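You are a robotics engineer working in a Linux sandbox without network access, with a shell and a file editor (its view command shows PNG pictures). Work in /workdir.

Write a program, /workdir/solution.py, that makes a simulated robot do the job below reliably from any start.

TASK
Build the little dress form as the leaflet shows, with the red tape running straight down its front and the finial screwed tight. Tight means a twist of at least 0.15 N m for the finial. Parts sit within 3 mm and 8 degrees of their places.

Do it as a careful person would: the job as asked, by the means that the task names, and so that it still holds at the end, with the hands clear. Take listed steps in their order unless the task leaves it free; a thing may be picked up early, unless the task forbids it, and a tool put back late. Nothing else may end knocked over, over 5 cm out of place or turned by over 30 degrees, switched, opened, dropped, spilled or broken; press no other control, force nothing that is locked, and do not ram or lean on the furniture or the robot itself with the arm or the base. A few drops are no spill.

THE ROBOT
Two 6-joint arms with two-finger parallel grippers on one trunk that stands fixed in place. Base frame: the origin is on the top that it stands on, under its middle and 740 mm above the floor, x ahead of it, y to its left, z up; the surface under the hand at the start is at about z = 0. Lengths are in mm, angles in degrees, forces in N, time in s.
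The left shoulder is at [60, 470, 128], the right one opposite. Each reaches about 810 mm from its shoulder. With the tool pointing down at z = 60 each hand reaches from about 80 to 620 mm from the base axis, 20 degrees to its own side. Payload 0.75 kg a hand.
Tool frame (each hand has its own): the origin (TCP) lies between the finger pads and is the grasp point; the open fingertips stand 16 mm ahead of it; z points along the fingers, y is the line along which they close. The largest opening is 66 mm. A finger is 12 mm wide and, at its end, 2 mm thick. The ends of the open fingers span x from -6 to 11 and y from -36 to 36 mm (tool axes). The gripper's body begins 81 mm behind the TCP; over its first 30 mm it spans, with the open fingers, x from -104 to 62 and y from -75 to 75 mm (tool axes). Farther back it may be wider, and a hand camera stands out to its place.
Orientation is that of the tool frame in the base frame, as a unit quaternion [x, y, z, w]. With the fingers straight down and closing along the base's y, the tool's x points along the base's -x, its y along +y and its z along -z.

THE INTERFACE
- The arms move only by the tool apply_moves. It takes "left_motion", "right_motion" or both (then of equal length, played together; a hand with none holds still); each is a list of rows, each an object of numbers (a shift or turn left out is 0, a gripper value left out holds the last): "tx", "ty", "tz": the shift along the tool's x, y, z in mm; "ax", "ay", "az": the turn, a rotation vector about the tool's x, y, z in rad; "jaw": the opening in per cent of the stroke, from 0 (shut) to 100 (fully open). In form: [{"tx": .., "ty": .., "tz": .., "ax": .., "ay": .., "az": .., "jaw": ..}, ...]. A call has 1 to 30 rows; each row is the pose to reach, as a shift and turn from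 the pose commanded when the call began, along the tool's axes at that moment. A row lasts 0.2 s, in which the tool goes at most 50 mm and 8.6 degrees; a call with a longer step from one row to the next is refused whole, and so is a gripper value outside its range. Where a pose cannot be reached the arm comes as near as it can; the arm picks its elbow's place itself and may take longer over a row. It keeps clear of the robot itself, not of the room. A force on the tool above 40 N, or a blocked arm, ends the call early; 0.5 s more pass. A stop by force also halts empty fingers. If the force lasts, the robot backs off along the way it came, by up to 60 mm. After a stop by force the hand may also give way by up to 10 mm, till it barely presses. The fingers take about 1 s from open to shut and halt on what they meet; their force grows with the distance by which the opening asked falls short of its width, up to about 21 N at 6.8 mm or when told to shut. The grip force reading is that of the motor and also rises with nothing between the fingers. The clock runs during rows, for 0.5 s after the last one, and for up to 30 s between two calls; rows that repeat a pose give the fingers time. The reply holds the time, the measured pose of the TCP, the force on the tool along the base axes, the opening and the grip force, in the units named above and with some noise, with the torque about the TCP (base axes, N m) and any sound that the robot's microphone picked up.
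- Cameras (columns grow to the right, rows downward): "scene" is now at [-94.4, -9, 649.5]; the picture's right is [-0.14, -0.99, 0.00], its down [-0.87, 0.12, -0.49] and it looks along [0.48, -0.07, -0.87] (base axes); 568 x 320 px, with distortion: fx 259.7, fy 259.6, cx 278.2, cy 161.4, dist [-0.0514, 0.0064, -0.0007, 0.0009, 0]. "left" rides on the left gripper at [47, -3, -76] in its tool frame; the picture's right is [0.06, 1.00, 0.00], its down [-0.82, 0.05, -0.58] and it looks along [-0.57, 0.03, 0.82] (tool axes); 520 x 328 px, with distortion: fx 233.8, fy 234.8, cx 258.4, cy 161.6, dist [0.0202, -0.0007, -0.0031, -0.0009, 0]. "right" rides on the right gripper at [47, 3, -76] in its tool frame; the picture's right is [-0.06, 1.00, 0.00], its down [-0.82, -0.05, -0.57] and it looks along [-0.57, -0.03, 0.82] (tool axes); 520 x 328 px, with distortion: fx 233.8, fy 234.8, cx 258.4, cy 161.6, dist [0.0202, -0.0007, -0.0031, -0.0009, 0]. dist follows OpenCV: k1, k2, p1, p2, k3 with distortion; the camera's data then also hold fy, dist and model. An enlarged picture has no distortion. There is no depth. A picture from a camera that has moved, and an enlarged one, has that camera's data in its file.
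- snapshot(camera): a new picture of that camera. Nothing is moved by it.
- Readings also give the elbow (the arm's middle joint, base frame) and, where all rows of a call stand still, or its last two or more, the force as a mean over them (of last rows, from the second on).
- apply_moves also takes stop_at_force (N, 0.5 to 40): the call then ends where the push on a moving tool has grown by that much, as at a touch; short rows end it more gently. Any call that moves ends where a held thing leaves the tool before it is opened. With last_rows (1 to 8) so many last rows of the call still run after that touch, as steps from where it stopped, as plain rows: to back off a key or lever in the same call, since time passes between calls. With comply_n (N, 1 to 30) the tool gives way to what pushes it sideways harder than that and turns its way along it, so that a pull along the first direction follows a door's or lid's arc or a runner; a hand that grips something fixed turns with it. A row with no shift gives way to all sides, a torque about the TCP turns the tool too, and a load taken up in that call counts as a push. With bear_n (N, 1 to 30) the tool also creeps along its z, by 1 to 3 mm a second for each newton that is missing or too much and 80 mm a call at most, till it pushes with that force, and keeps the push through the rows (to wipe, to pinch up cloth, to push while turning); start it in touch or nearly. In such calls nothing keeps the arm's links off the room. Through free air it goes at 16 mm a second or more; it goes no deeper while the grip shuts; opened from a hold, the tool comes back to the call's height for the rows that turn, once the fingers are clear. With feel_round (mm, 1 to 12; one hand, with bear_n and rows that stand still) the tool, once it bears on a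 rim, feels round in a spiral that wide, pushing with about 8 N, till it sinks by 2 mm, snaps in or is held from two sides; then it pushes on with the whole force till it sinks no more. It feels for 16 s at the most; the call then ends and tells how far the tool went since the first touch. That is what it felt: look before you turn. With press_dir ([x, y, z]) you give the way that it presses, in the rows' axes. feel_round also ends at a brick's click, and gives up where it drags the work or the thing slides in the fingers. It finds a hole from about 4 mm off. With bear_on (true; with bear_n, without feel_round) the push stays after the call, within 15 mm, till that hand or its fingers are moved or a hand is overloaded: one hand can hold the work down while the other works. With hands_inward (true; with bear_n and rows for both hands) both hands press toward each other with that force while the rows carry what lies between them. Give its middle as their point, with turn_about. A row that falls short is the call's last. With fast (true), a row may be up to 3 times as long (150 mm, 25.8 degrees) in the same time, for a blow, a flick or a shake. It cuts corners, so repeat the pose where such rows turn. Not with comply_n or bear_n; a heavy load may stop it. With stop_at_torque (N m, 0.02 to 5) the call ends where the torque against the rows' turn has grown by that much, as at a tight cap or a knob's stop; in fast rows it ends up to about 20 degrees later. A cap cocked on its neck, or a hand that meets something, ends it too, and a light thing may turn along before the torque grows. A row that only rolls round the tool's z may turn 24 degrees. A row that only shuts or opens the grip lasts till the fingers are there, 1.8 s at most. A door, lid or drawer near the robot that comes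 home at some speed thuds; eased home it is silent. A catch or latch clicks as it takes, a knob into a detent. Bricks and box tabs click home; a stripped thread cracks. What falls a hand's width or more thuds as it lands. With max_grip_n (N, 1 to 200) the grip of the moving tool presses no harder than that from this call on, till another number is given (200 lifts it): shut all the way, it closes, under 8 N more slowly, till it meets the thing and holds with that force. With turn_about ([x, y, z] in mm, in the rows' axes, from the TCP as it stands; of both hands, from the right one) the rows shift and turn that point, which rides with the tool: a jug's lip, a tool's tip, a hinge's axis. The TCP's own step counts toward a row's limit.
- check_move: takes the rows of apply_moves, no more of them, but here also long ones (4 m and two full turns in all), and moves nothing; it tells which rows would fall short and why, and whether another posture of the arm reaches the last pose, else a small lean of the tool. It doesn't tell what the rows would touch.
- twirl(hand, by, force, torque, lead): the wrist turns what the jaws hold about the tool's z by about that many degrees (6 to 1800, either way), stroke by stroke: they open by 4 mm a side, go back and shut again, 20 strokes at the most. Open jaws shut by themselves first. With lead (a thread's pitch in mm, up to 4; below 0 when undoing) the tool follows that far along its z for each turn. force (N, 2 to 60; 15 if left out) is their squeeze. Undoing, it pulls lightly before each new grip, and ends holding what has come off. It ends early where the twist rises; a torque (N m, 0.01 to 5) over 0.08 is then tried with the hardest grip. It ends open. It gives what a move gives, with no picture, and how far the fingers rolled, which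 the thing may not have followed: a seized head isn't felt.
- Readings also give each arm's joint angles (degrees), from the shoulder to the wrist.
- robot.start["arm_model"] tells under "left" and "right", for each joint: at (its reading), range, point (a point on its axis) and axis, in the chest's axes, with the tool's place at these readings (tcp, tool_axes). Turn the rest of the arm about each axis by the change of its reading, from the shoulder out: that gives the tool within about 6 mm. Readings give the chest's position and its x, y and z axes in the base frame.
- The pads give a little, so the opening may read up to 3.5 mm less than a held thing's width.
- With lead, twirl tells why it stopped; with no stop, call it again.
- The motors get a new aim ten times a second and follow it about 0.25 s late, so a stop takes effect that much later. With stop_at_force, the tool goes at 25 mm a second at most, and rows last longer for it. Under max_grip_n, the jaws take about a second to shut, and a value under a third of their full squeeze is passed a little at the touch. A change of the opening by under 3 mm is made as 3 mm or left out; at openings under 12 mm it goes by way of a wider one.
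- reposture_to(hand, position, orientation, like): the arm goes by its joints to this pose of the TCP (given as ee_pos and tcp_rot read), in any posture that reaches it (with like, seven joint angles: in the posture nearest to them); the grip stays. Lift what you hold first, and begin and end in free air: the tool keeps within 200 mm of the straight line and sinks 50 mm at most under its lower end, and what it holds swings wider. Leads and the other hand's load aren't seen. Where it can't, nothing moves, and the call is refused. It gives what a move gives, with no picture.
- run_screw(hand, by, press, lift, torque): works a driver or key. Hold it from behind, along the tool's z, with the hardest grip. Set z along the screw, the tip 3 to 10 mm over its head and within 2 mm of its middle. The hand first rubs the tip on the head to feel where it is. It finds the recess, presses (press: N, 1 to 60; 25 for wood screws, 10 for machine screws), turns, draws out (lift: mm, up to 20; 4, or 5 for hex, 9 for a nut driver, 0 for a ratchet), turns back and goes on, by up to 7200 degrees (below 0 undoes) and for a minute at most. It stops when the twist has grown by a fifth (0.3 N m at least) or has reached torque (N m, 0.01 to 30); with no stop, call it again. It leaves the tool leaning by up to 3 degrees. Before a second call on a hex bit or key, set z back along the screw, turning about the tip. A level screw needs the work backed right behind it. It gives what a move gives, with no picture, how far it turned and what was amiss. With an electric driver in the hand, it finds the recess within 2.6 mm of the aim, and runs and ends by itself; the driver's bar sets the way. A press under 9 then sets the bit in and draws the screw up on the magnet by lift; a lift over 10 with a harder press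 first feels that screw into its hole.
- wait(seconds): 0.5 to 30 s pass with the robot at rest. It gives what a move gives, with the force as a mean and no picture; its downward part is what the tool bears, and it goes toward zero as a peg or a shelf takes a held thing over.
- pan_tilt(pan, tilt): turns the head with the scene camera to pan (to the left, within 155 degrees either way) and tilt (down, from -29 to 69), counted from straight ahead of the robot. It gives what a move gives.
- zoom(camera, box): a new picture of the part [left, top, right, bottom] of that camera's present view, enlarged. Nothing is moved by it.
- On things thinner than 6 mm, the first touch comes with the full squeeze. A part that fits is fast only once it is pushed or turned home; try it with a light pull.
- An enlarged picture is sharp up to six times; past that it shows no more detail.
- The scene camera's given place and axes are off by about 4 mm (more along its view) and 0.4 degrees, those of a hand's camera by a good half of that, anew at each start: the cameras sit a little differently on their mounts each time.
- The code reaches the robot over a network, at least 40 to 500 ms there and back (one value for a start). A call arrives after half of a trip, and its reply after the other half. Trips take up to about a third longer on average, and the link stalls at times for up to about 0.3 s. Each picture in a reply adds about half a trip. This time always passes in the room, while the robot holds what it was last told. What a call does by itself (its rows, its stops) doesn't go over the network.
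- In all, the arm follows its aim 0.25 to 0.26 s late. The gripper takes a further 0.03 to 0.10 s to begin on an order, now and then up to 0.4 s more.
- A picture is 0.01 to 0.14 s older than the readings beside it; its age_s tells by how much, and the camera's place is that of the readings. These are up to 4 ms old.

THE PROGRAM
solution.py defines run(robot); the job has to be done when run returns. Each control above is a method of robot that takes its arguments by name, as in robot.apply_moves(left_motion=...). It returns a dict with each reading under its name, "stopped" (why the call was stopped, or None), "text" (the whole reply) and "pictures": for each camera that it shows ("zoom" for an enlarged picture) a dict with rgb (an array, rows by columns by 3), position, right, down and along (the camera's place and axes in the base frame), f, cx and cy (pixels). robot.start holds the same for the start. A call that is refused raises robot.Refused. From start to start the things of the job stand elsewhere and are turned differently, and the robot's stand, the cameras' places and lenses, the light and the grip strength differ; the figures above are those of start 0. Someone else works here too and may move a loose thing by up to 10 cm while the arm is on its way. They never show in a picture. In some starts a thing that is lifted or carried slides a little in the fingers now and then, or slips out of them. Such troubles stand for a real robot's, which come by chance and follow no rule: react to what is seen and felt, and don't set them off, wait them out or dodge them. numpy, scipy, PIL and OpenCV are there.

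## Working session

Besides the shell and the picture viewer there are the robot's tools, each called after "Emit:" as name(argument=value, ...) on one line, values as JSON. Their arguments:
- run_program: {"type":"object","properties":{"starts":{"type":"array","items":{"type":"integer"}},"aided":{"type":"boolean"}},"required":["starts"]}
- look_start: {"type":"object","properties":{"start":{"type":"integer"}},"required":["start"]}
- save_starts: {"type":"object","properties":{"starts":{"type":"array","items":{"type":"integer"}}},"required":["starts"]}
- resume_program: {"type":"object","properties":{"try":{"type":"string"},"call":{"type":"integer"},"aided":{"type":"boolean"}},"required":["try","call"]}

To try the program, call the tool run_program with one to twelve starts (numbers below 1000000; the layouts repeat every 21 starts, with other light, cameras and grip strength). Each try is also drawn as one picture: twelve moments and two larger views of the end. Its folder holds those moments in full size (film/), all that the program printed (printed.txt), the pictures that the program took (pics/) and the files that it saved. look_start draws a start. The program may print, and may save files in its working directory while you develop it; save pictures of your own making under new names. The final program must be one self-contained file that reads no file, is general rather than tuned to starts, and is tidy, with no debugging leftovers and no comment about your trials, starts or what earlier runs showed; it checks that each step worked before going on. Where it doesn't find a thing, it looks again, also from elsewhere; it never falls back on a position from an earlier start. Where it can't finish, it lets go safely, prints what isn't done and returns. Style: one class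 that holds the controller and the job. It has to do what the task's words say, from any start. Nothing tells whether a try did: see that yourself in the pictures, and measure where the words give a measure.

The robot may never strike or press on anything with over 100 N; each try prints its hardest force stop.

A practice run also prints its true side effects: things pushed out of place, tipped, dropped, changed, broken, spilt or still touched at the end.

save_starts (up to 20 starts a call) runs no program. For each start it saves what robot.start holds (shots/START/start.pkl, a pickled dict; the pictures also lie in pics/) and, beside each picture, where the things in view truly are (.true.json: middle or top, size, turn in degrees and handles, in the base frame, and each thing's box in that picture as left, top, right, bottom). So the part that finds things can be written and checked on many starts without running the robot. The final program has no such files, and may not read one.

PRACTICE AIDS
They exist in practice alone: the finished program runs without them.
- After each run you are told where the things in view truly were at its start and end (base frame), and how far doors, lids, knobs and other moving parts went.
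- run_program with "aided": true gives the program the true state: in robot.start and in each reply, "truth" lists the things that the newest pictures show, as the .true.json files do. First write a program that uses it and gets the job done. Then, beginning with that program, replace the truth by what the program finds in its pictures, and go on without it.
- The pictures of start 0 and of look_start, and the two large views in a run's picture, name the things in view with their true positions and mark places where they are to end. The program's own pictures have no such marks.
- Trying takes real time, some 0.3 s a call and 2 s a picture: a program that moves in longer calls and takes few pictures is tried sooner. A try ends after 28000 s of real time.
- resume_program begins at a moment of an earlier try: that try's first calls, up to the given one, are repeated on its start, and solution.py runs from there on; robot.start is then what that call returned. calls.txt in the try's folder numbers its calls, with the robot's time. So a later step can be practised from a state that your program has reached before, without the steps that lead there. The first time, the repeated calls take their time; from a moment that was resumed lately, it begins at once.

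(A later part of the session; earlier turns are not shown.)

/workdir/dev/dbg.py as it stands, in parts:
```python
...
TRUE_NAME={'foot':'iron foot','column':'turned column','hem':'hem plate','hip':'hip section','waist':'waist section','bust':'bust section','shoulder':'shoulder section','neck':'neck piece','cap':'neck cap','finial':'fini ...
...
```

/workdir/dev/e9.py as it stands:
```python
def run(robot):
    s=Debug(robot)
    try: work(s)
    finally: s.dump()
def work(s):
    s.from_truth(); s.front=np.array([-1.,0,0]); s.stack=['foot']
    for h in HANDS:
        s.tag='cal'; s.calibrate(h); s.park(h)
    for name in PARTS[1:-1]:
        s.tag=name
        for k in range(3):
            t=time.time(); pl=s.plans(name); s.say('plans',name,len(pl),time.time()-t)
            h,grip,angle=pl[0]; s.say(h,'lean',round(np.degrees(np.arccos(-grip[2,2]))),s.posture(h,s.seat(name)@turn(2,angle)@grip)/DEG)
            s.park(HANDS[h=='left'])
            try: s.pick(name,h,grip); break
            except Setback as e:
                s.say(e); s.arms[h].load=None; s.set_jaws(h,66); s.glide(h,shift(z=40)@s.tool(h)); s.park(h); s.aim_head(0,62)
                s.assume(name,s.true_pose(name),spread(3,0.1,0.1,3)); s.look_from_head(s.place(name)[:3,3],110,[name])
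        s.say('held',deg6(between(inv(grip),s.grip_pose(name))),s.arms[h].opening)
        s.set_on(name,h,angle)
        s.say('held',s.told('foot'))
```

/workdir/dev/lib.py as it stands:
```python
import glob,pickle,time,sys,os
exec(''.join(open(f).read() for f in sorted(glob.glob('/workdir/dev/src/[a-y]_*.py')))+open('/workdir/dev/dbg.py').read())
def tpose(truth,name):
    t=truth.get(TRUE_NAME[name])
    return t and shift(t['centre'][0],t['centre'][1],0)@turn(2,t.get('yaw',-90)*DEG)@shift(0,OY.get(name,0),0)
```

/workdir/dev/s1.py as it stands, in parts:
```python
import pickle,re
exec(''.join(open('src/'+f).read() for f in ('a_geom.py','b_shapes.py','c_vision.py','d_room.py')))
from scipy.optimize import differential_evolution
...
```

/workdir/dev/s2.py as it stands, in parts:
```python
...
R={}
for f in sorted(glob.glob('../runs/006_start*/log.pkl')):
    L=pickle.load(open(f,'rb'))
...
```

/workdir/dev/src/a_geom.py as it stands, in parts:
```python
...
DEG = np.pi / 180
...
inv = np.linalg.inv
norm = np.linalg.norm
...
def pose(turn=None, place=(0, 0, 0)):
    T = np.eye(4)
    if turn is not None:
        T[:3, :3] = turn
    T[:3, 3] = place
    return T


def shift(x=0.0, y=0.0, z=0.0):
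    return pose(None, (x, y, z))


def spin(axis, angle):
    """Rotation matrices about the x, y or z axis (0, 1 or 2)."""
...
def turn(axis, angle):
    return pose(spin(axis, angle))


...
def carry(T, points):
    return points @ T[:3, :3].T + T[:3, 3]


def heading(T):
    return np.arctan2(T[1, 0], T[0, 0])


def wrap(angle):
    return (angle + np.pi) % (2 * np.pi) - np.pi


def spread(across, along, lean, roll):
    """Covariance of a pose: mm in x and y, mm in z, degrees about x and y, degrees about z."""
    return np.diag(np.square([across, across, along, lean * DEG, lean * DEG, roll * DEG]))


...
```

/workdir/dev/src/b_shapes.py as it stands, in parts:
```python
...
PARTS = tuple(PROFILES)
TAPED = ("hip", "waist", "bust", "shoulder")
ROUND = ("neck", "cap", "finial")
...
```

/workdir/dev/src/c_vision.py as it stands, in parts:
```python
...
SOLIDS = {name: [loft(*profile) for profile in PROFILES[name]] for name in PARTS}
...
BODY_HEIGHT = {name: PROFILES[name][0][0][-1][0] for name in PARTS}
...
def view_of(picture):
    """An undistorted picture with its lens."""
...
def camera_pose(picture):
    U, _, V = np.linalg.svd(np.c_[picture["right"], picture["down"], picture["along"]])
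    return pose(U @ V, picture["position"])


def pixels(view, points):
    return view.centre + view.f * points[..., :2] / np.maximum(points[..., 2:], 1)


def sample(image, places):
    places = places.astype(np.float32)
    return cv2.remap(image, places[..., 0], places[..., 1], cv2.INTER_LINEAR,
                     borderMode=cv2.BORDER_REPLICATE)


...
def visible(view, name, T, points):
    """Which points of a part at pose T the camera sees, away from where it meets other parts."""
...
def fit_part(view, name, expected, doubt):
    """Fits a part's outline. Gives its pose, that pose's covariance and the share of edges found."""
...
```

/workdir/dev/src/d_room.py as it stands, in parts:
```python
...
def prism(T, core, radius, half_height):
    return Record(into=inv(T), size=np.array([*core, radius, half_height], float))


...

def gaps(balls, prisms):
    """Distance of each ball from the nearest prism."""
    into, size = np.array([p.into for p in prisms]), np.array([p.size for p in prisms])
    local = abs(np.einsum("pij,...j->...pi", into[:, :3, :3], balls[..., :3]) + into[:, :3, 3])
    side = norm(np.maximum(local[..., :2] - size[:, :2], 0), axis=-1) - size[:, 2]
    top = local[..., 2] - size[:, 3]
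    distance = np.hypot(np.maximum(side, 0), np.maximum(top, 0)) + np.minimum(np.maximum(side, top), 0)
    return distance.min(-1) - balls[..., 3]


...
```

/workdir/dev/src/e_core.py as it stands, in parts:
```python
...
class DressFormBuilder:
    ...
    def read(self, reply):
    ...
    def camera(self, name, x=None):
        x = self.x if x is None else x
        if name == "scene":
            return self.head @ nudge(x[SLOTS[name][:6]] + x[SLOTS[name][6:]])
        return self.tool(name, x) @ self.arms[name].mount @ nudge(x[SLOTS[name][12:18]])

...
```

View /workdir/pics/t.png

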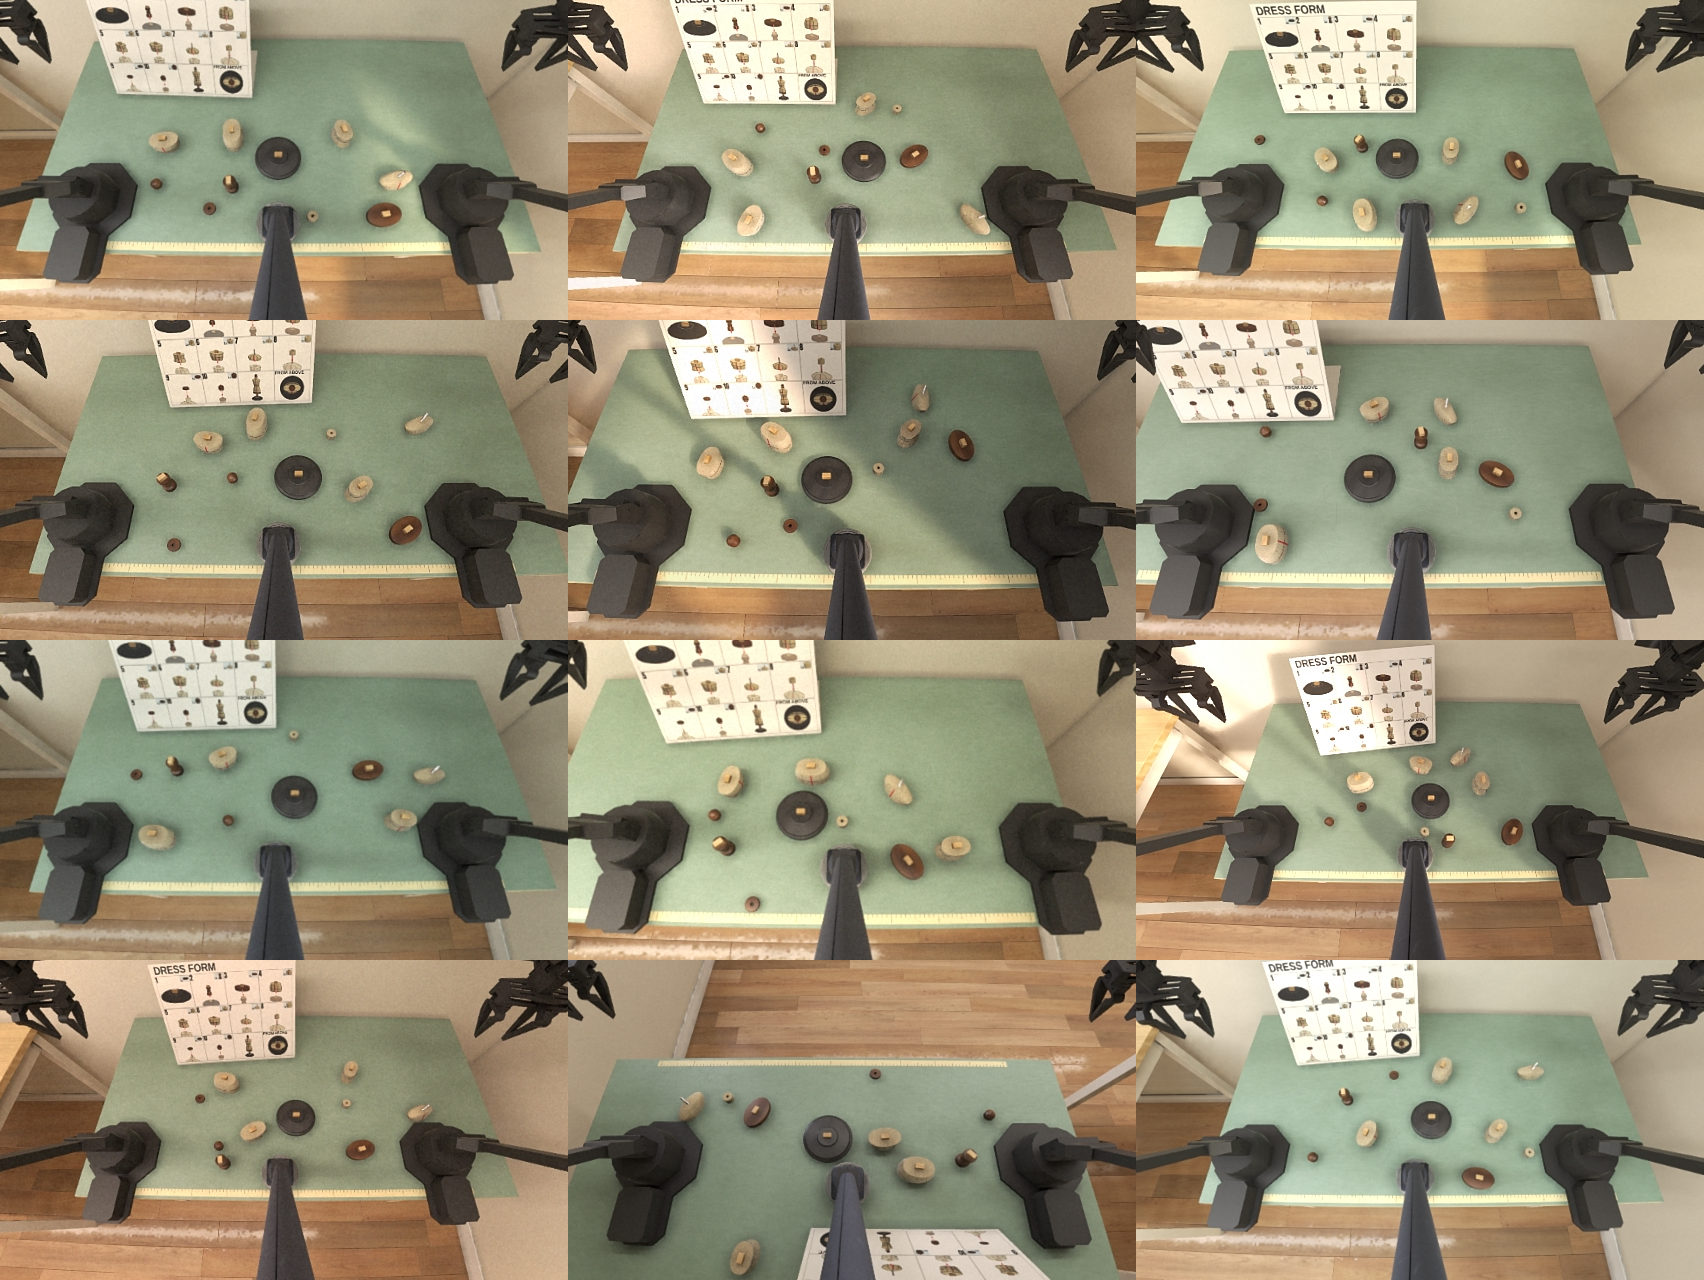

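```bash
cd /workdir/dev/src; cat >> c_vision.py <<'EOF'
# ------------------------------------------------------------------ finding things by their colour
def materials(view):
    """Masks of what each pixel shows, judged against the green of the table."""
    r, g, b = np.moveaxis(np.log(view.image + 4), -1, 0)
    shades = np.stack([g, r - g, b - g], -1)
    greenness = shades[..., 1] + 0.5 * shades[..., 2]
    lit = (view.image[..., 1] > 50) & (shades[..., 1] < np.percentile(shades[..., 1], 40))
    table = lit & (greenness <= np.percentile(greenness[lit], 60)) if lit.any() else ~lit
    light, red, blue = np.moveaxis(shades - np.median(shades[table], axis=0), -1, 0)
    warm = (red > 0.115) & (red - 1.2 * blue > 0.14)
    other = ~warm & ((red > 0.115) | (red + blue > 0.14))
    return Record(light=light, red=red, warm=warm, iron=other & (light < -0.35),
                  paper=other & (light > -0.2), table=~warm & ~other, tape=red > 0.62)


def silhouette(view, name, T, shrink=1):
    mask = np.zeros(view.size[::-1] // shrink, np.uint8)
    for solid in SOLIDS[name]:
        rings = solid.points.reshape(len(solid.rows), -1, 3)[:, ::3]
        rings = np.concatenate([rings[:-1:3], rings[-1:]])
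        at = np.clip(((pixels(view, carry(T, rings)) + 0.5) / shrink - 0.5) * 8, -3e4, 3e4).astype(np.int32)
        for k in range(len(at) - 1):
            cv2.fillConvexPoly(mask, cv2.convexHull(at[k:k + 2].reshape(-1, 2)), 1, shift=3)
    return mask


def grown(mask, by):
    by = 2 * int(round(by)) + 1
    return cv2.dilate(mask.astype(np.uint8), cv2.getStructuringElement(cv2.MORPH_ELLIPSE, (by, by))) > 0


def on_level(view, camera, at, height):
    """Where the rays through pixels meet a level."""
    flat = (np.array(at, float) - view.centre) / view.f
    ray = np.concatenate([flat, np.ones_like(flat[..., :1])], -1) @ camera[:3, :3].T
    return camera[:3, 3] + ray * (height - camera[2, 3]) / np.minimum(ray[..., 2:], -1e-3)


def middle_of(name):
    return np.array([0, 0, BODY_HEIGHT[name] / 2])


def resting_poses(name):
    """The ways in which a part can lie on the table, upright first, each with its middle over the origin."""
    points = np.vstack([solid.points[::2] for solid in SOLIDS[name]]) - middle_of(name)
    k = np.arange(1500) + 0.5
    z = k / 750 - 1
    downs = np.c_[np.sqrt(1 - z * z) * np.cos(2.39996 * k), np.sqrt(1 - z * z) * np.sin(2.39996 * k), z]
    heights = (downs @ points.T).max(1)
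    found = [np.array([0, 0, -1.0])]
    for i in np.argsort(heights):
        if heights[i] <= heights[downs @ downs[i] > np.cos(12 * DEG)].min():
            alike = [np.arccos(np.clip(down @ downs[i], -1, 1)) for down in found]
            if name in ROUND:
                alike = [abs(np.arccos(down[2]) - np.arccos(downs[i, 2])) for down in found]
            if min(alike) > 25 * DEG:
                found.append(downs[i])
    poses = []
    for down in found:
        T = turn(1, np.arccos(down[2]) - np.pi).T @ turn(2, np.arctan2(down[1], down[0])).T
        T = turn(1, np.pi - np.arccos(down[2])) @ turn(2, -np.arctan2(down[1], down[0]))
        poses.append(shift(z=(points @ down).max()) @ T @ shift(*-middle_of(name)))
    return poses


def match_part(view, camera, stuff, name, point, poses, known):
    """The poses among these, shifted near a point, whose silhouettes cover the part's colour best."""
    shrink, size = 3, tuple(view.size // 3)
    own = (stuff.warm | stuff.iron if name == "foot" else stuff.warm) & ~known
    own, hidden = (cv2.resize(mask[:size[1] * 3, :size[0] * 3].astype(np.float32), size,
                              interpolation=cv2.INTER_AREA) for mask in (own, known))
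    scale = view.f / norm(point - camera[:3, 3]) / shrink
    slack = int(14 * scale) + 1
    covered, own = (np.pad(mask, slack) for mask in (own + 0.6 * hidden, own))
    found = []
    for T in poses:
        middle = carry(T, middle_of(name))
        at = pixels(view, carry(inv(camera), point))
        T = shift(*on_level(view, camera, at, middle[2]) - middle) @ T
        inner = silhouette(view, name, inv(camera) @ T, shrink)
        band = grown(inner, 6 * scale) & (inner == 0)
        overlap = cv2.matchTemplate(covered, inner.astype(np.float32), cv2.TM_CCORR)
        overlap /= inner.sum() + 1 + cv2.matchTemplate(own, band.astype(np.float32), cv2.TM_CCORR)
        _, score, _, best = cv2.minMaxLoc(overlap)
        moved = on_level(view, camera, [at, at + shrink * (np.array(best) - slack)], middle[2])
        found.append((score, shift(*moved[1] - moved[0]) @ T))
    return sorted(found, key=lambda entry: -entry[0])


def likeness(view, stuff, name, fit, known):
    """How well a fitted part agrees with the picture in edges, area and shade: 0 to 1."""
    inner = silhouette(view, name, fit.pose) > 0
    own = stuff.warm | stuff.iron if name == "foot" else stuff.warm
    band = grown(inner, 6 * fit.edges.scale.mean()) & ~inner & ~known
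    inner &= ~known
    if not inner.any():
        return 0.0
    overlap = (own & inner).sum() / (inner.sum() + (own & band).sum())
    around = grown(inner, 20 * fit.edges.scale.mean()) & stuff.table
    light = np.median(stuff.light[inner]) - (np.median(stuff.light[around]) if around.any() else 0)
    shade = light < -0.2 if name in DARK else light > -0.35
    return overlap * fit.share * (1 if shade else 0.5)


def tape_sides(view, stuff, name, T):
    """The share of red along the middle of a section's front and of its back; None where unseen."""
    rows = SOLIDS[name][0].rows
    rows = rows[(rows[:, 0] > 3) & (rows[:, 0] < BODY_HEIGHT[name] - 3)]
    scale = view.f / T[2, 3]
    red = cv2.dilate(stuff.red, np.ones((int(2 * scale) * 2 + 1,) * 2))
    shares = []
    for side in (-1, 1):
        line = np.c_[0 * rows[:, 0], rows[:, 3] + side * rows[:, 2], rows[:, 0]]
        normal = np.gradient(line, axis=0) @ [[0, 0, 0], [0, 0, -side], [0, side, 0]]
        eye = inv(T)[:3, 3] - line
        facing = (normal * eye).sum(1) > 0.2 * norm(normal, axis=1) * norm(eye, axis=1)
        line = line[facing & visible(view, name, T, line)]
        at = pixels(view, carry(T, line))
        clear = len(line) > 4 and norm(at[0] - at[-1]) > 8 and 4 * scale * abs(np.cos(np.arctan2(*eye[0, :2]))) > 2.5
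        shares.append(np.mean(sample(red, at[None]) > 0.5) if clear else None)
    return shares


EOF
sed -i '/T = turn(1, np.arccos(down\[2\]) - np.pi).T/d' c_vision.py
echo 'DARK = ("foot", "column", "hem", "cap", "finial")' >> b_shapes.py
cd ..; cat > s3.py <<'EOF'
from lib import *
for n in PARTS[1:]: print(n,[(T[2,:3].round(2).tolist(),round(carry(T,middle_of(n))[2],1), round(min(carry(T,s.points)[:,2].min() for s in SOLIDS[n]),1)) for T in resting_poses(n)])
R={}; ims=[]; t0=time.time()
for f in sorted(glob.glob('../runs/006_start*/log.pkl')):
    L=pickle.load(open(f,'rb'))
    for e in L[2:]:
        name=[k for k,v in TRUE_NAME.items() if v.replace(' ','_')==e['tag'].replace(' ','_')][0]
        T=tpose(e['truth'],name)
        if T is None or (name=='foot' and '19' in f): continue
        v=view_of(e['pic']); C=camera_pose(e['pic']); st=materials(v); known=np.zeros_like(st.warm)
        pt=carry(T,middle_of(name))+[3,-3,0]; sc={}
        for n in PARTS:
            yaws=[0] if n in ROUND else np.arange(12)*15*DEG
            m=match_part(v,C,st,n,pt,[turn(2,a) for a in yaws],known)
            if m[0][0]<0.6: sc[n]=0; continue
            best=(0,None)
            if n in('foot','column'): m=m[:1]*1; cand=[m[0][1]@turn(2,a*30*DEG) for a in range(6)]
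            else: cand=[m[0][1],m[0][1]@turn(2,np.pi)][:1+(n in TAPED)]
            for W in cand:
                fit=fit_part(v,n,inv(C)@W,spread(1.5,5,0.5,10 if n not in ROUND else .1))
                if fit: best=max(best,(likeness(v,st,n,fit,known),fit),key=lambda b:b[0])
            sc[n]=best[0]
            if n==name:
                dy=wrap(heading(C@best[1].pose)-heading(T))/DEG
                tp=None
                if n in TAPED: tp=tape_sides(v,st,n,best[1].pose@turn(2,np.pi*(abs(dy)>90)))
        o=max((k for k in sc if k!=name),key=sc.get)
        R.setdefault(name,[]).append('%.2f/%s%.2f'%(sc[name],o[:2],sc[o])+('' if name in ROUND else '(%d)'%dy)+(str([None if t is None else round(float(t),1) for t in tp]).replace(' ','').replace('None','-') if tp else ''))
for k,v in R.items(): print(k,' '.join(v))
print(time.time()-t0)
EOF
python3 s3.py 2>&1 | sed 's/np.float64//g'
```

```text
column [([0.0, 0.0, 1.0], (26.0), (0.0)), ([-0.88, 0.47, -0.03], (16.5), (-0.0)), ([0.34, -0.94, -0.03], (16.6), (-0.0)), ([-0.54, -0.84, -0.02], (16.6), (-0.0)), ([0.97, 0.25, -0.02], (16.6), (-0.0)), ([-0.17, 0.99, -0.02], (16.6), (-0.0)), ([0.39, 0.92, -0.03], (16.6), (0.0)), ([-1.0, -0.08, -0.02], (16.6), (-0.0)), ([0.79, -0.61, -0.02], (16.6), (0.0)), ([-0.0, 0.04, -1.0], (37.2), (-0.0))]
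hem [([0.0, 0.0, 1.0], (8.0), (0.0)), ([-0.0, 0.04, -1.0], (19.2), (-0.0)), ([0.02, -0.43, -0.9], (19.5), (-0.0)), ([-0.03, 1.0, 0.01], (28.8), (-0.0)), ([-0.01, -1.0, -0.02], (28.9), (0.0))]
hip [([0.0, 0.0, 1.0], (24.0), (0.0)), ([0.05, 1.0, -0.04], (25.8), (0.0)), ([-0.04, -0.99, -0.14], (28.2), (-0.0)), ([-0.02, 0.59, -0.81], (32.6), (-0.0)), ([-0.01, -0.56, -0.83], (32.9), (-0.0)), ([-0.0, 0.04, -1.0], (35.2), (-0.0))]
waist [([0.0, 0.0, 1.0], (20.0), (0.0)), ([-0.09, -0.99, -0.06], (22.6), (-0.0)), ([-0.03, 1.0, 0.01], (22.9), (0.0)), ([0.04, -0.62, -0.78], (28.5), (-0.0)), ([-0.02, 0.59, -0.81], (29.0), (-0.0)), ([-0.0, 0.04, -1.0], (31.2), (-0.0)), ([0.43, -0.02, -0.9], (32.0), (-0.0)), ([-0.43, 0.1, -0.9], (32.1), (-0.1)), ([0.98, 0.17, -0.07], (33.3), (-0.0)), ([-0.99, -0.13, -0.09], (33.4), (0.0))]
bust [([0.0, 0.0, 1.0], (19.0), (0.0)), ([0.02, -0.99, 0.1], (23.0), (-0.0)), ([-0.01, 0.98, 0.2], (27.0), (-0.0)), ([-0.01, -0.56, -0.83], (28.3), (-0.0)), ([0.03, 0.52, -0.85], (28.7), (0.0)), ([-0.0, 0.04, -1.0], (30.2), (-0.0)), ([0.98, -0.11, 0.18], (34.8), (-0.0)), ([-0.98, -0.06, 0.17], (34.9), (-0.0))]
shoulder [([0.0, 0.0, 1.0], (16.0), (0.0)), ([-0.02, -0.94, -0.33], (19.0), (-0.0)), ([-0.02, 0.95, -0.3], (19.0), (-0.0)), ([-0.74, 0.12, -0.66], (35.0), (-0.0))]
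neck [([0.0, 0.0, 1.0], (9.0), (0.0)), ([-0.0, 0.04, -1.0], (9.4), (-0.0)), ([0.21, -0.98, 0.0], (13.0), (-0.0))]
cap [([0.0, 0.0, 1.0], (4.5), (0.0)), ([-0.0, 0.04, -1.0], (5.0), (-0.0)), ([0.21, -0.98, 0.0], (15.9), (-0.0))]
finial [([0.0, 0.0, 1.0], (14.5), (0.0)), ([-0.6, 0.4, -0.69], (11.7), (-0.0)), ([0.21, -0.98, 0.0], (13.3), (-0.0))]
column 0.85/ca0.39(179) 0.83/ca0.43(0) 0.86/ca0.44(-179) 0.88/ca0.37(0) 0.83/ca0.34(0) 0.85/ca0.38(179) 0.88/ca0.37(0) 0.89/ca0.36(179) 0.84/ca0.36(0) 0.87/ca0.37(-178) 0.86/ca0.35(0) 0.82/ca0.34(179)
hem 0.89/bu0.17(0) 0.93/sh0.18(-179) 0.88/co0.15(179) 0.92/hi0.19(-179) 0.93/bu0.21(0) 0.90/bu0.22(178) 0.87/sh0.16(179) 0.91/wa0.22(0) 0.90/bu0.21(0) 0.94/sh0.18(0) 0.91/co0.19(179) 0.87/co0.24(0)
hip 0.77/bu0.52(1)[-,-] 0.80/sh0.25(0)[1.0,-] 0.85/bu0.41(0)[-,0.0] 0.81/sh0.26(0)[1.0,-] 0.65/wa0.28(0)[-,0.0] 0.83/bu0.44(178)[-,0.0] 0.87/bu0.34(0)[-,0.0] 0.77/bu0.35(0)[-,-] 0.72/sh0.39(0)[-,-] 0.89/bu0.39(0)[-,0.0] 0.80/bu0.46(0)[-,-] 0.83/bu0.47(0)[1.0,-]
waist 0.91/bu0.36(0)[-,0.0] 0.94/sh0.36(0)[-,-] 0.89/sh0.31(0)[1.0,-] 0.91/bu0.46(0)[-,0.0] 0.94/bu0.45(0)[-,0.0] 0.91/bu0.50(0)[-,-] 0.93/bu0.39(0)[-,0.0] 0.95/bu0.41(0)[-,0.0] 0.91/sh0.44(0)[-,-] 0.92/sh0.43(0)[-,-] 0.92/bu0.39(0)[-,-] 0.92/bu0.45(0)[-,0.0]
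bust 0.82/wa0.32(-1)[1.0,-] 0.80/wa0.29(0)[1.0,-] 0.81/hi0.28(0)[1.0,-] 0.81/sh0.31(0)[1.0,-] 0.88/wa0.33(0)[1.0,-] 0.90/sh0.35(0)[-,0.0] 0.91/wa0.33(0)[-,0.0] 0.67/sh0.33(0)[-,0.0] 0.86/wa0.42(0)[1.0,-] 0.78/wa0.46(0)[-,-] 0.77/wa0.36(0)[1.0,-] 0.85/wa0.29(0)[-,0.0]
shoulder 0.83/wa0.32(0)[1.0,-] 0.71/bu0.24(0)[-,0.0] 0.68/ne0.28(0)[-,0.0] 0.78/wa0.18(0)[1.0,-] 0.76/ne0.34(0)[1.0,-] 0.66/wa0.34(0)[-,-] 0.73/wa0.18(179)[-,0.0] 0.81/wa0.19(0)[-,0.0] 0.69/ne0.21(0)[-,0.0] 0.75/wa0.29(0)[-,-] 0.66/wa0.24(0)[-,0.0] 0.74/wa0.31(0)[1.0,-]
neck 0.91/fi0.37 0.84/fi0.26 0.79/fi0.32 0.85/fi0.32 0.87/fi0.35 0.74/fi0.30 0.81/fi0.29 0.79/fi0.34 0.75/fi0.31 0.77/fi0.29 0.81/fi0.34 0.90/fi0.27
cap 0.74/fi0.41 0.76/fi0.44 0.74/fi0.45 0.65/fi0.58 0.85/fi0.44 0.86/fi0.49 0.75/fi0.50 0.81/fi0.49 0.79/fi0.56 0.82/fi0.44 0.78/fi0.51 0.86/fi0.50
finial 0.82/ca0.45 0.74/ca0.33 0.80/ca0.36 0.80/ca0.35 0.87/ca0.31 0.75/ca0.36 0.74/ne0.30 0.83/ca0.41 0.72/ca0.38 0.84/ca0.35 0.82/ca0.39 0.83/ca0.32
foot 0.86/co0.00(-179) 0.81/co0.00(177) 0.83/co0.00(-178) 0.82/co0.00(179) 0.88/co0.00(-177) 0.88/co0.00(179) 0.86/co0.00(-179) 0.85/co0.00(-178) 0.85/co0.00(178) 0.84/co0.00(-170) 0.86/fi0.18(-179)
147.07398867607117
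```

```bash
cd /workdir/dev/src; cat >> c_vision.py <<'EOF'
def blobs(view, camera, stuff, known):
    """Places on the table where something of a part's colour lies."""
    count, labels, stats, centres = cv2.connectedComponentsWithStats((stuff.warm & ~known).astype(np.uint8))
    found = []
    for k in range(1, count):
        point = on_level(view, camera, centres[k], 18)
        area = stats[k, cv2.CC_STAT_AREA] * (norm(point - camera[:3, 3]) / view.f) ** 2
        if 90 < area < 16000 and abs(point[:2]).max() < 600:
            ring = grown(labels == k, 4) & ~grown(labels == k, 1)
            if stuff.table[ring].mean() > 0.25 or (stuff.iron | known)[ring].mean() > 0.8:
                found.append((-stuff.table[ring].mean() - stuff.iron[ring].mean() / 2, point))
    return [point for _, point in sorted(found, key=lambda entry: entry[0])]


def find_leaflet(view, camera, stuff):
    """The pose of the leaflet's lower edge, with the print facing -y, or None."""
    up = np.array([0, np.sin(LEAFLET_LEAN), np.cos(LEAFLET_LEAN)])
    half, gap = LEAFLET_WIDTH / 2, 7
    pairs = [((x, 0, 0) + gap * up, (x, -gap, 0)) for x in np.linspace(20 - half, half - 20, 14)]
    pairs += [((side * (half - gap), 0, 0) + rise * up, (side * (half + gap), 0, 0) + rise * up)
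              for side in (-1, 1) for rise in (12, 28, 44, 60)]
    bright = ((stuff.light > 0.05) & ~stuff.table).astype(np.float32)
    maps = [np.pad(cv2.GaussianBlur(mask, (0, 0), 1.0), 1) for mask in (bright, stuff.table.astype(np.float32))]
    rim = np.argwhere(grown(stuff.table, 1) & cv2.morphologyEx(bright, cv2.MORPH_OPEN, np.ones((3, 3))).astype(bool))
    places = on_level(view, camera, rim[::3, ::-1], 0)
    tries = np.array([(x, y, a) for x, y, _ in places[abs(places).max(1) < 650] for a in np.arange(90) * 4 * DEG])
    if not len(tries):
        return None
    for _ in range(2):
        points = np.einsum("nij,pkj->npki", spin(2, tries[:, 2]), np.array(pairs))
        points[..., :2] += tries[:, None, None, :2]
        at = np.clip(np.round(pixels(view, carry(inv(camera), points))).astype(int) + 1, 0, view.size + 1)
        score = (maps[0][at[..., 0, 1], at[..., 0, 0]] * maps[1][at[..., 1, 1], at[..., 1, 0]])
        score = score[:, :14].mean(1) * (0.3 + 0.7 * score[:, 14:].mean(1))
        best = tries[score.argmax()]
        tries = best + np.random.default_rng(0).normal(0, (5, 5, 1.5 * DEG), (1500, 3))
    return shift(*best[:2]) @ turn(2, best[2]) if score.max() > 0.33 else None


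EOF
echo 'LEAFLET_WIDTH, LEAFLET_LENGTH, LEAFLET_LEAN = 420, 297, 27 * DEG' >> b_shapes.py
python3 - <<'EOF'
s=open('d_room.py').read()
s=s.replace("def gaps(","""def leaflet_prisms(T):
    sheet = T @ turn(0, -LEAFLET_LEAN) @ shift(z=LEAFLET_LENGTH / 2)
    half = LEAFLET_WIDTH / 2
    return [prism(sheet, (half, 0), 8, LEAFLET_LENGTH / 2), prism(T @ shift(0, 150, 130), (half, 40), 8, 130),
            prism(T @ shift(0, 90, 50), (half, 35), 8, 50)]


def gaps(""")
open('d_room.py','w').write(s)
EOF
cd ..; cat > s4.py <<'EOF'
from lib import *
for f in sorted(glob.glob('../runs/006_start*/log.pkl')):
    e=pickle.load(open(f,'rb'))[1]; v=view_of(e['pic']); C=camera_pose(e['pic']); st=materials(v); t0=time.time()
    B=np.array(blobs(v,C,st,np.zeros_like(st.warm))); L=find_leaflet(v,C,st); t=e['truth'].get('leaflet')
    d={n:norm(B[:,:2]-tpose(e['truth'],n)[:2,3],axis=1) for n in PARTS if tpose(e['truth'],n) is not None}
    print(f[11:19],len(B),'worst',max((round(x.min()),n) for n,x in d.items()),'last',max(x.argmin() for x in d.values()),None if L is None else ((L@[0,96,0,1])[:2].round(),round(heading(L)/DEG)),t and (t['centre'][:2],t['yaw']),'%.1f'%(time.time()-t0))
EOF
python3 s4.py
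```

```text
_start0/ 16 worst (7, 'bust') last 10 (array([485., 282.]), -92) ([483.0, 284.0], -93.0) 0.4
_start11 16 worst (11, 'shoulder') last 12 (array([443., 424.]), -89) ([443.0, 417.0], -90.0) 0.2
_start13 13 worst (19, 'shoulder') last 8 (array([502., 219.]), -88) ([498.0, 211.0], -88.0) 0.2
_start16 19 worst (15, 'column') last 14 (array([456., 288.]), -85) ([446.0, 280.0], -86.0) 0.2
_start17 16 worst (15, 'shoulder') last 14 (array([476., 143.]), -81) ([481.0, 145.0], -83.0) 0.2
_start18 26 worst (11, 'foot') last 15 (array([504., 156.]), -85) ([497.0, 163.0], -86.0) 0.2
_start19 15 worst (9, 'shoulder') last 8 (array([-187., -131.]), 89) None 0.3
_start2/ 18 worst (14, 'neck') last 12 (array([466., 244.]), -91) ([473.0, 241.0], -91.0) 0.3
_start3/ 19 worst (18, 'shoulder') last 14 (array([492., 197.]), -86) ([498.0, 201.0], -85.0) 0.4
_start6/ 19 worst (14, 'cap') last 13 (array([438., 206.]), -90) ([435.0, 204.0], -90.0) 0.2
_start8/ 19 worst (9, 'shoulder') last 13 (array([513., 114.]), -88) ([509.0, 116.0], -88.0) 0.3
_start9/ 25 worst (16, 'shoulder') last 17 (array([458., 215.]), -89) ([460.0, 217.0], -88.0) 0.3
```

```bash
cd /workdir; ls; ls dev dev/src runs; wc -l dev/src/* dev/dbg.py dev/e9.py; cat dev/src/a_geom.py dev/src/b_shapes.py
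```

```text
dev
pics
runs
shots
solution.py
start0
dev:
base.py
c1.py
c2.py
dbg.py
e1.py
e2.py
e3.py
e4.py
e5.py
e6.py
e7.py
e8.py
e9.py
f1.py
f2.py
k1.py
k2.py
k3.py
kin.pkl
lib.py
mk.sh
mont.py
obs.pkl
params.pkl
r1.py
s1.py
s2.py
s3.py
s4.py
shapes2.pkl
smoke.py
src
vis0.py

dev/src:
a_geom.py
b_shapes.py
c_vision.py
d_room.py
e_core.py
f_job.py
g_build.py

runs:
002_start1
003_start1
004_start1
005_start1
006_start0
006_start11
006_start13
006_start16
006_start17
006_start18
006_start19
006_start2
006_start3
006_start6
006_start8
006_start9
007_start0
007_start12
007_start14
007_start8
008_start0
008_start12
008_start3
008_start8
009_start0
009_start3
010_start0
011_start0
012_start0
013_start0
014_start0
015_start0
015_start2
  137 dev/src/a_geom.py
   47 dev/src/b_shapes.py
  394 dev/src/c_vision.py
   73 dev/src/d_room.py
  410 dev/src/e_core.py
   33 dev/src/f_job.py
  133 dev/src/g_build.py
   66 dev/dbg.py
   21 dev/e9.py
 1314 total
"""Builds the little dress form: foot, column, hem plate, body sections, neck, cap and finial.

Every part is found by fitting its outline to the pictures. One Kalman filter holds the places of
the parts together with the errors of the arms and cameras, so that each look also calibrates the
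robot. Lengths are in mm and angles in radians.
"""
from types import SimpleNamespace as Record

import cv2
import numpy as np
from scipy.sparse.csgraph import dijkstra

DEG = np.pi / 180
HANDS = ("left", "right")
inv = np.linalg.inv
norm = np.linalg.norm


# ------------------------------------------------------------------ poses
def pose(turn=None, place=(0, 0, 0)):
    T = np.eye(4)
    if turn is not None:
        T[:3, :3] = turn
    T[:3, 3] = place
    return T


def shift(x=0.0, y=0.0, z=0.0):
    return pose(None, (x, y, z))


def spin(axis, angle):
    """Rotation matrices about the x, y or z axis (0, 1 or 2)."""
    i, j = (axis + 1) % 3, (axis + 2) % 3
    R = np.zeros(np.shape(angle) + (3, 3))
    R[..., axis, axis] = 1
    R[..., i, i] = R[..., j, j] = np.cos(angle)
    R[..., j, i] = np.sin(angle)
    R[..., i, j] = -R[..., j, i]
    return R


def turn(axis, angle):
    return pose(spin(axis, angle))


def nudge(step):
    """The pose for a shift and a rotation vector."""
    return pose(cv2.Rodrigues(np.array(step[3:], float))[0], step[:3])


def step_of(T):
    return np.concatenate([T[:3, 3], cv2.Rodrigues(np.ascontiguousarray(T[:3, :3]))[0][:, 0]])


def between(A, B):
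    """The step from pose A to pose B, in A's axes."""
    return step_of(inv(A) @ B)


def carry(T, points):
    return points @ T[:3, :3].T + T[:3, 3]


def heading(T):
    return np.arctan2(T[1, 0], T[0, 0])


def wrap(angle):
    return (angle + np.pi) % (2 * np.pi) - np.pi


def spread(across, along, lean, roll):
    """Covariance of a pose: mm in x and y, mm in z, degrees about x and y, degrees about z."""
    return np.diag(np.square([across, across, along, lean * DEG, lean * DEG, roll * DEG]))


def quaternion_matrix(quaternion):
    x, y, z, w = np.array(quaternion) / norm(quaternion)
    K = np.array([[0, -z, y], [z, 0, -x], [-y, x, 0]])
    return np.eye(3) + 2 * w * K + 2 * K @ K


# ------------------------------------------------------------------ the arm
UPPER_ARM = np.array([59.55, 0.0, 300.0])
FOREARM = 300.0
WRIST_TO_TCP = 199.8
LOWEST = np.array([-168, -95, 26, -110, 15, -171]) * DEG
HIGHEST = np.array([168, 66, 165, 110, 121, 171]) * DEG
FINGERS_DOWN = turn(1, np.pi)


def links(shoulder, q):
    """Axes and origin of the upper arm, the forearm and the tool, for one or many postures."""
    waist = spin(2, q[..., 0])
    upper = waist @ spin(1, q[..., 1])
    fore = waist @ spin(1, q[..., 1] + q[..., 2]) @ spin(2, q[..., 3])
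    tool = fore @ spin(1, q[..., 4]) @ spin(2, q[..., 5])
    elbow = shoulder + upper @ UPPER_ARM
    tcp = elbow + FOREARM * fore[..., 2] + WRIST_TO_TCP * tool[..., 2]
    return (upper, shoulder + 0 * elbow), (fore, elbow), (tool, tcp)


def forward(shoulder, q):
    return pose(*links(shoulder, q)[2])


def backward(shoulder, T):
    """The elbow-up joint angles for a tool pose; out of reach, the arm comes out stretched."""
    x, y, z = T[:3, 3] - WRIST_TO_TCP * T[:3, 2] - shoulder
    upper, offset = norm(UPPER_ARM), np.arctan2(UPPER_ARM[0], UPPER_ARM[2])
    cosine = (x * x + y * y + z * z - upper ** 2 - FOREARM ** 2) / (2 * upper * FOREARM)
    bend = np.arccos(np.clip(cosine, -1, 1))
    lift = np.arctan2(np.hypot(x, y), z)
    lift -= np.arctan2(FOREARM * np.sin(bend), upper + FOREARM * np.cos(bend))
    waist = np.arctan2(y, x)
    M = (spin(2, waist) @ spin(1, lift + bend)).T @ T[:3, :3]
    return np.array([waist, lift - offset, bend + offset, np.arctan2(M[1, 2], M[0, 2]),
                     np.arccos(np.clip(M[2, 2], -1, 1)), np.arctan2(M[2, 1], -M[2, 0])])


def paced(shoulder, run, pace):
    """Rows along a run of postures that start and end gently and go about pace mm at most."""
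    axes, places = links(shoulder, run)[2]
    turns = norm(np.diff(axes, axis=0), axis=(1, 2)) / np.sqrt(2)
    lengths = np.maximum(norm(np.diff(places, axis=0), axis=1), turns * 350)
    gone = np.concatenate([[0], np.cumsum(lengths + 1e-6)])
    count = int(gone[-1] / pace) + 1
    speeds = np.concatenate([[0.3, 0.7], np.ones(count - 1), [0.6, 0.3, 0.1]]) if count > 1 else np.ones(1)
    marks = np.cumsum(speeds) / speeds.sum() * gone[-1]
    return np.array([np.interp(marks, gone, joint) for joint in run.T]).T


def within_limits(q, margin=0.0):
    return bool(np.all(q > LOWEST + margin) and np.all(q < HIGHEST - margin))


# ------------------------------------------------------------------ the parts
# A profile lists rings from the bottom up: height, half length, half width, offset of the ring's
# middle along y, and the length over which its corner is rounded. The tape lies on the -y side.
def turned(*rings):
    return [(z, r, r, 0, cut) for z, r, cut in rings], 2.0


def tenon(z):
    return [(z, 9.9, 5.9, 0, 0), (z + 11, 9.9, 5.9, 0, 1)], 14.0


PROFILES = {
    "foot": [turned((0.9, 61.7, 0.5), (9.3, 61.6, 0.8), (11.9, 57.5, 0.5), (15.5, 54.5, 0.8),
                    (18.7, 25.6, 0.5), (22, 24, 0.8)), tenon(22)],
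    "column": [turned((0, 16.9, 1), (14, 16.9, 1), (16.8, 11.4, 0.5), (25.6, 13.3, 4), (39.6, 10, 0.5),
                      (42.6, 15.9, 1), (52, 15.9, 1)), tenon(52)],
    "hem": [([(0, 43.7, 28.8, 0, 1), (16, 43.7, 28.8, 0, 1)], 2.0), tenon(16)],
    "hip": [([(0, 41, 26.7, 1.2, 0.8), (9.6, 41.8, 27.2, 1.4, 5), (19.2, 42, 27.3, 1.4, 5),
              (28.8, 40.9, 26.6, 1.2, 5), (38.4, 38.3, 25.2, 0.9, 5), (48, 35.3, 23.3, 0.4, 0.8)], 2.3),
            tenon(48)],
    "waist": [([(0, 35.2, 23.3, 0.4, 0.8), (8, 31.9, 21.7, 0.1, 4), (16, 29.6, 20.8, -0.2, 4),
                (24, 28.9, 20.7, -0.3, 4), (32, 29.7, 21.1, -0.5, 4), (40, 32, 21.6, -0.7, 0.8)], 2.3),
              tenon(40)],
    "bust": [([(0, 32, 21.6, -0.6, 0.8), (7.6, 33.4, 23.4, -1.4, 4), (15.2, 34.8, 24.8, -2.1, 4),
               (22.8, 36.1, 25.5, -2.2, 4), (30.4, 37.3, 24.9, -1.5, 4), (38, 38.9, 23.6, -0.7, 0.8)], 2.3),
             tenon(38)],
    "shoulder": [([(0, 38.9, 23.5, -0.9, 0.8), (7, 41.8, 22.4, -0.3, 4), (13.8, 44.6, 20.6, -0.1, 4),
                   (17.7, 44.6, 19.3, 0.1, 4), (20.7, 43.1, 18.2, 0.3, 4), (23.7, 37.9, 16.9, 0.3, 4),
                   (26.6, 32.1, 15.9, 0.3, 4), (29.6, 23.6, 15.1, 0.1, 4), (32, 15, 13.5, 0, 4)], 2.3),
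                 turned((32, 2.8, 0), (66, 2.8, 0.5))],
    "neck": [turned((0, 13, 0.8), (18, 13, 0.8)), turned((18, 3.6, 0), (18.05, 3.6, 0))],
    "cap": [turned((0, 15.9, 1.5), (9, 15.9, 2)), turned((9, 3.7, 0), (9.05, 3.7, 0))],
    "finial": [turned((0, 9.5, 0.3), (3.5, 9.5, 0.3), (4.5, 13.3, 1), (17.5, 13.3, 1), (24, 7.1, 1),
                      (26.5, 2.4, 0.5), (29, 0.8, 0.5))],
}
FINGER_PROFILE = [(-68, 26, 16, 14, 0), (-39, 20.5, 10.5, 8.5, 0), (19.5, 7, 3, 1, 0)], 12.0
PARTS = tuple(PROFILES)
TAPED = ("hip", "waist", "bust", "shoulder")
ROUND = ("neck", "cap", "finial")
TENONED = ("column", "hem", "hip", "waist", "bust")
# How high on a part the fingertips take it, and how far over its seat it meets the tenon or rod.
GRIP_HEIGHT = {"column": 53.3, "hem": 17.3, "hip": 49.3, "waist": 41.3, "bust": 39.3, "shoulder": 36,
               "neck": 3.5, "cap": 1.5, "finial": 5}
ENTRY = {"column": 11, "hem": 11, "hip": 11, "waist": 11, "bust": 11, "shoulder": 11,
         "neck": 34, "cap": 16, "finial": 7}
DARK = ("foot", "column", "hem", "cap", "finial")
LEAFLET_WIDTH, LEAFLET_LENGTH, LEAFLET_LEAN = 420, 297, 27 * DEG
```

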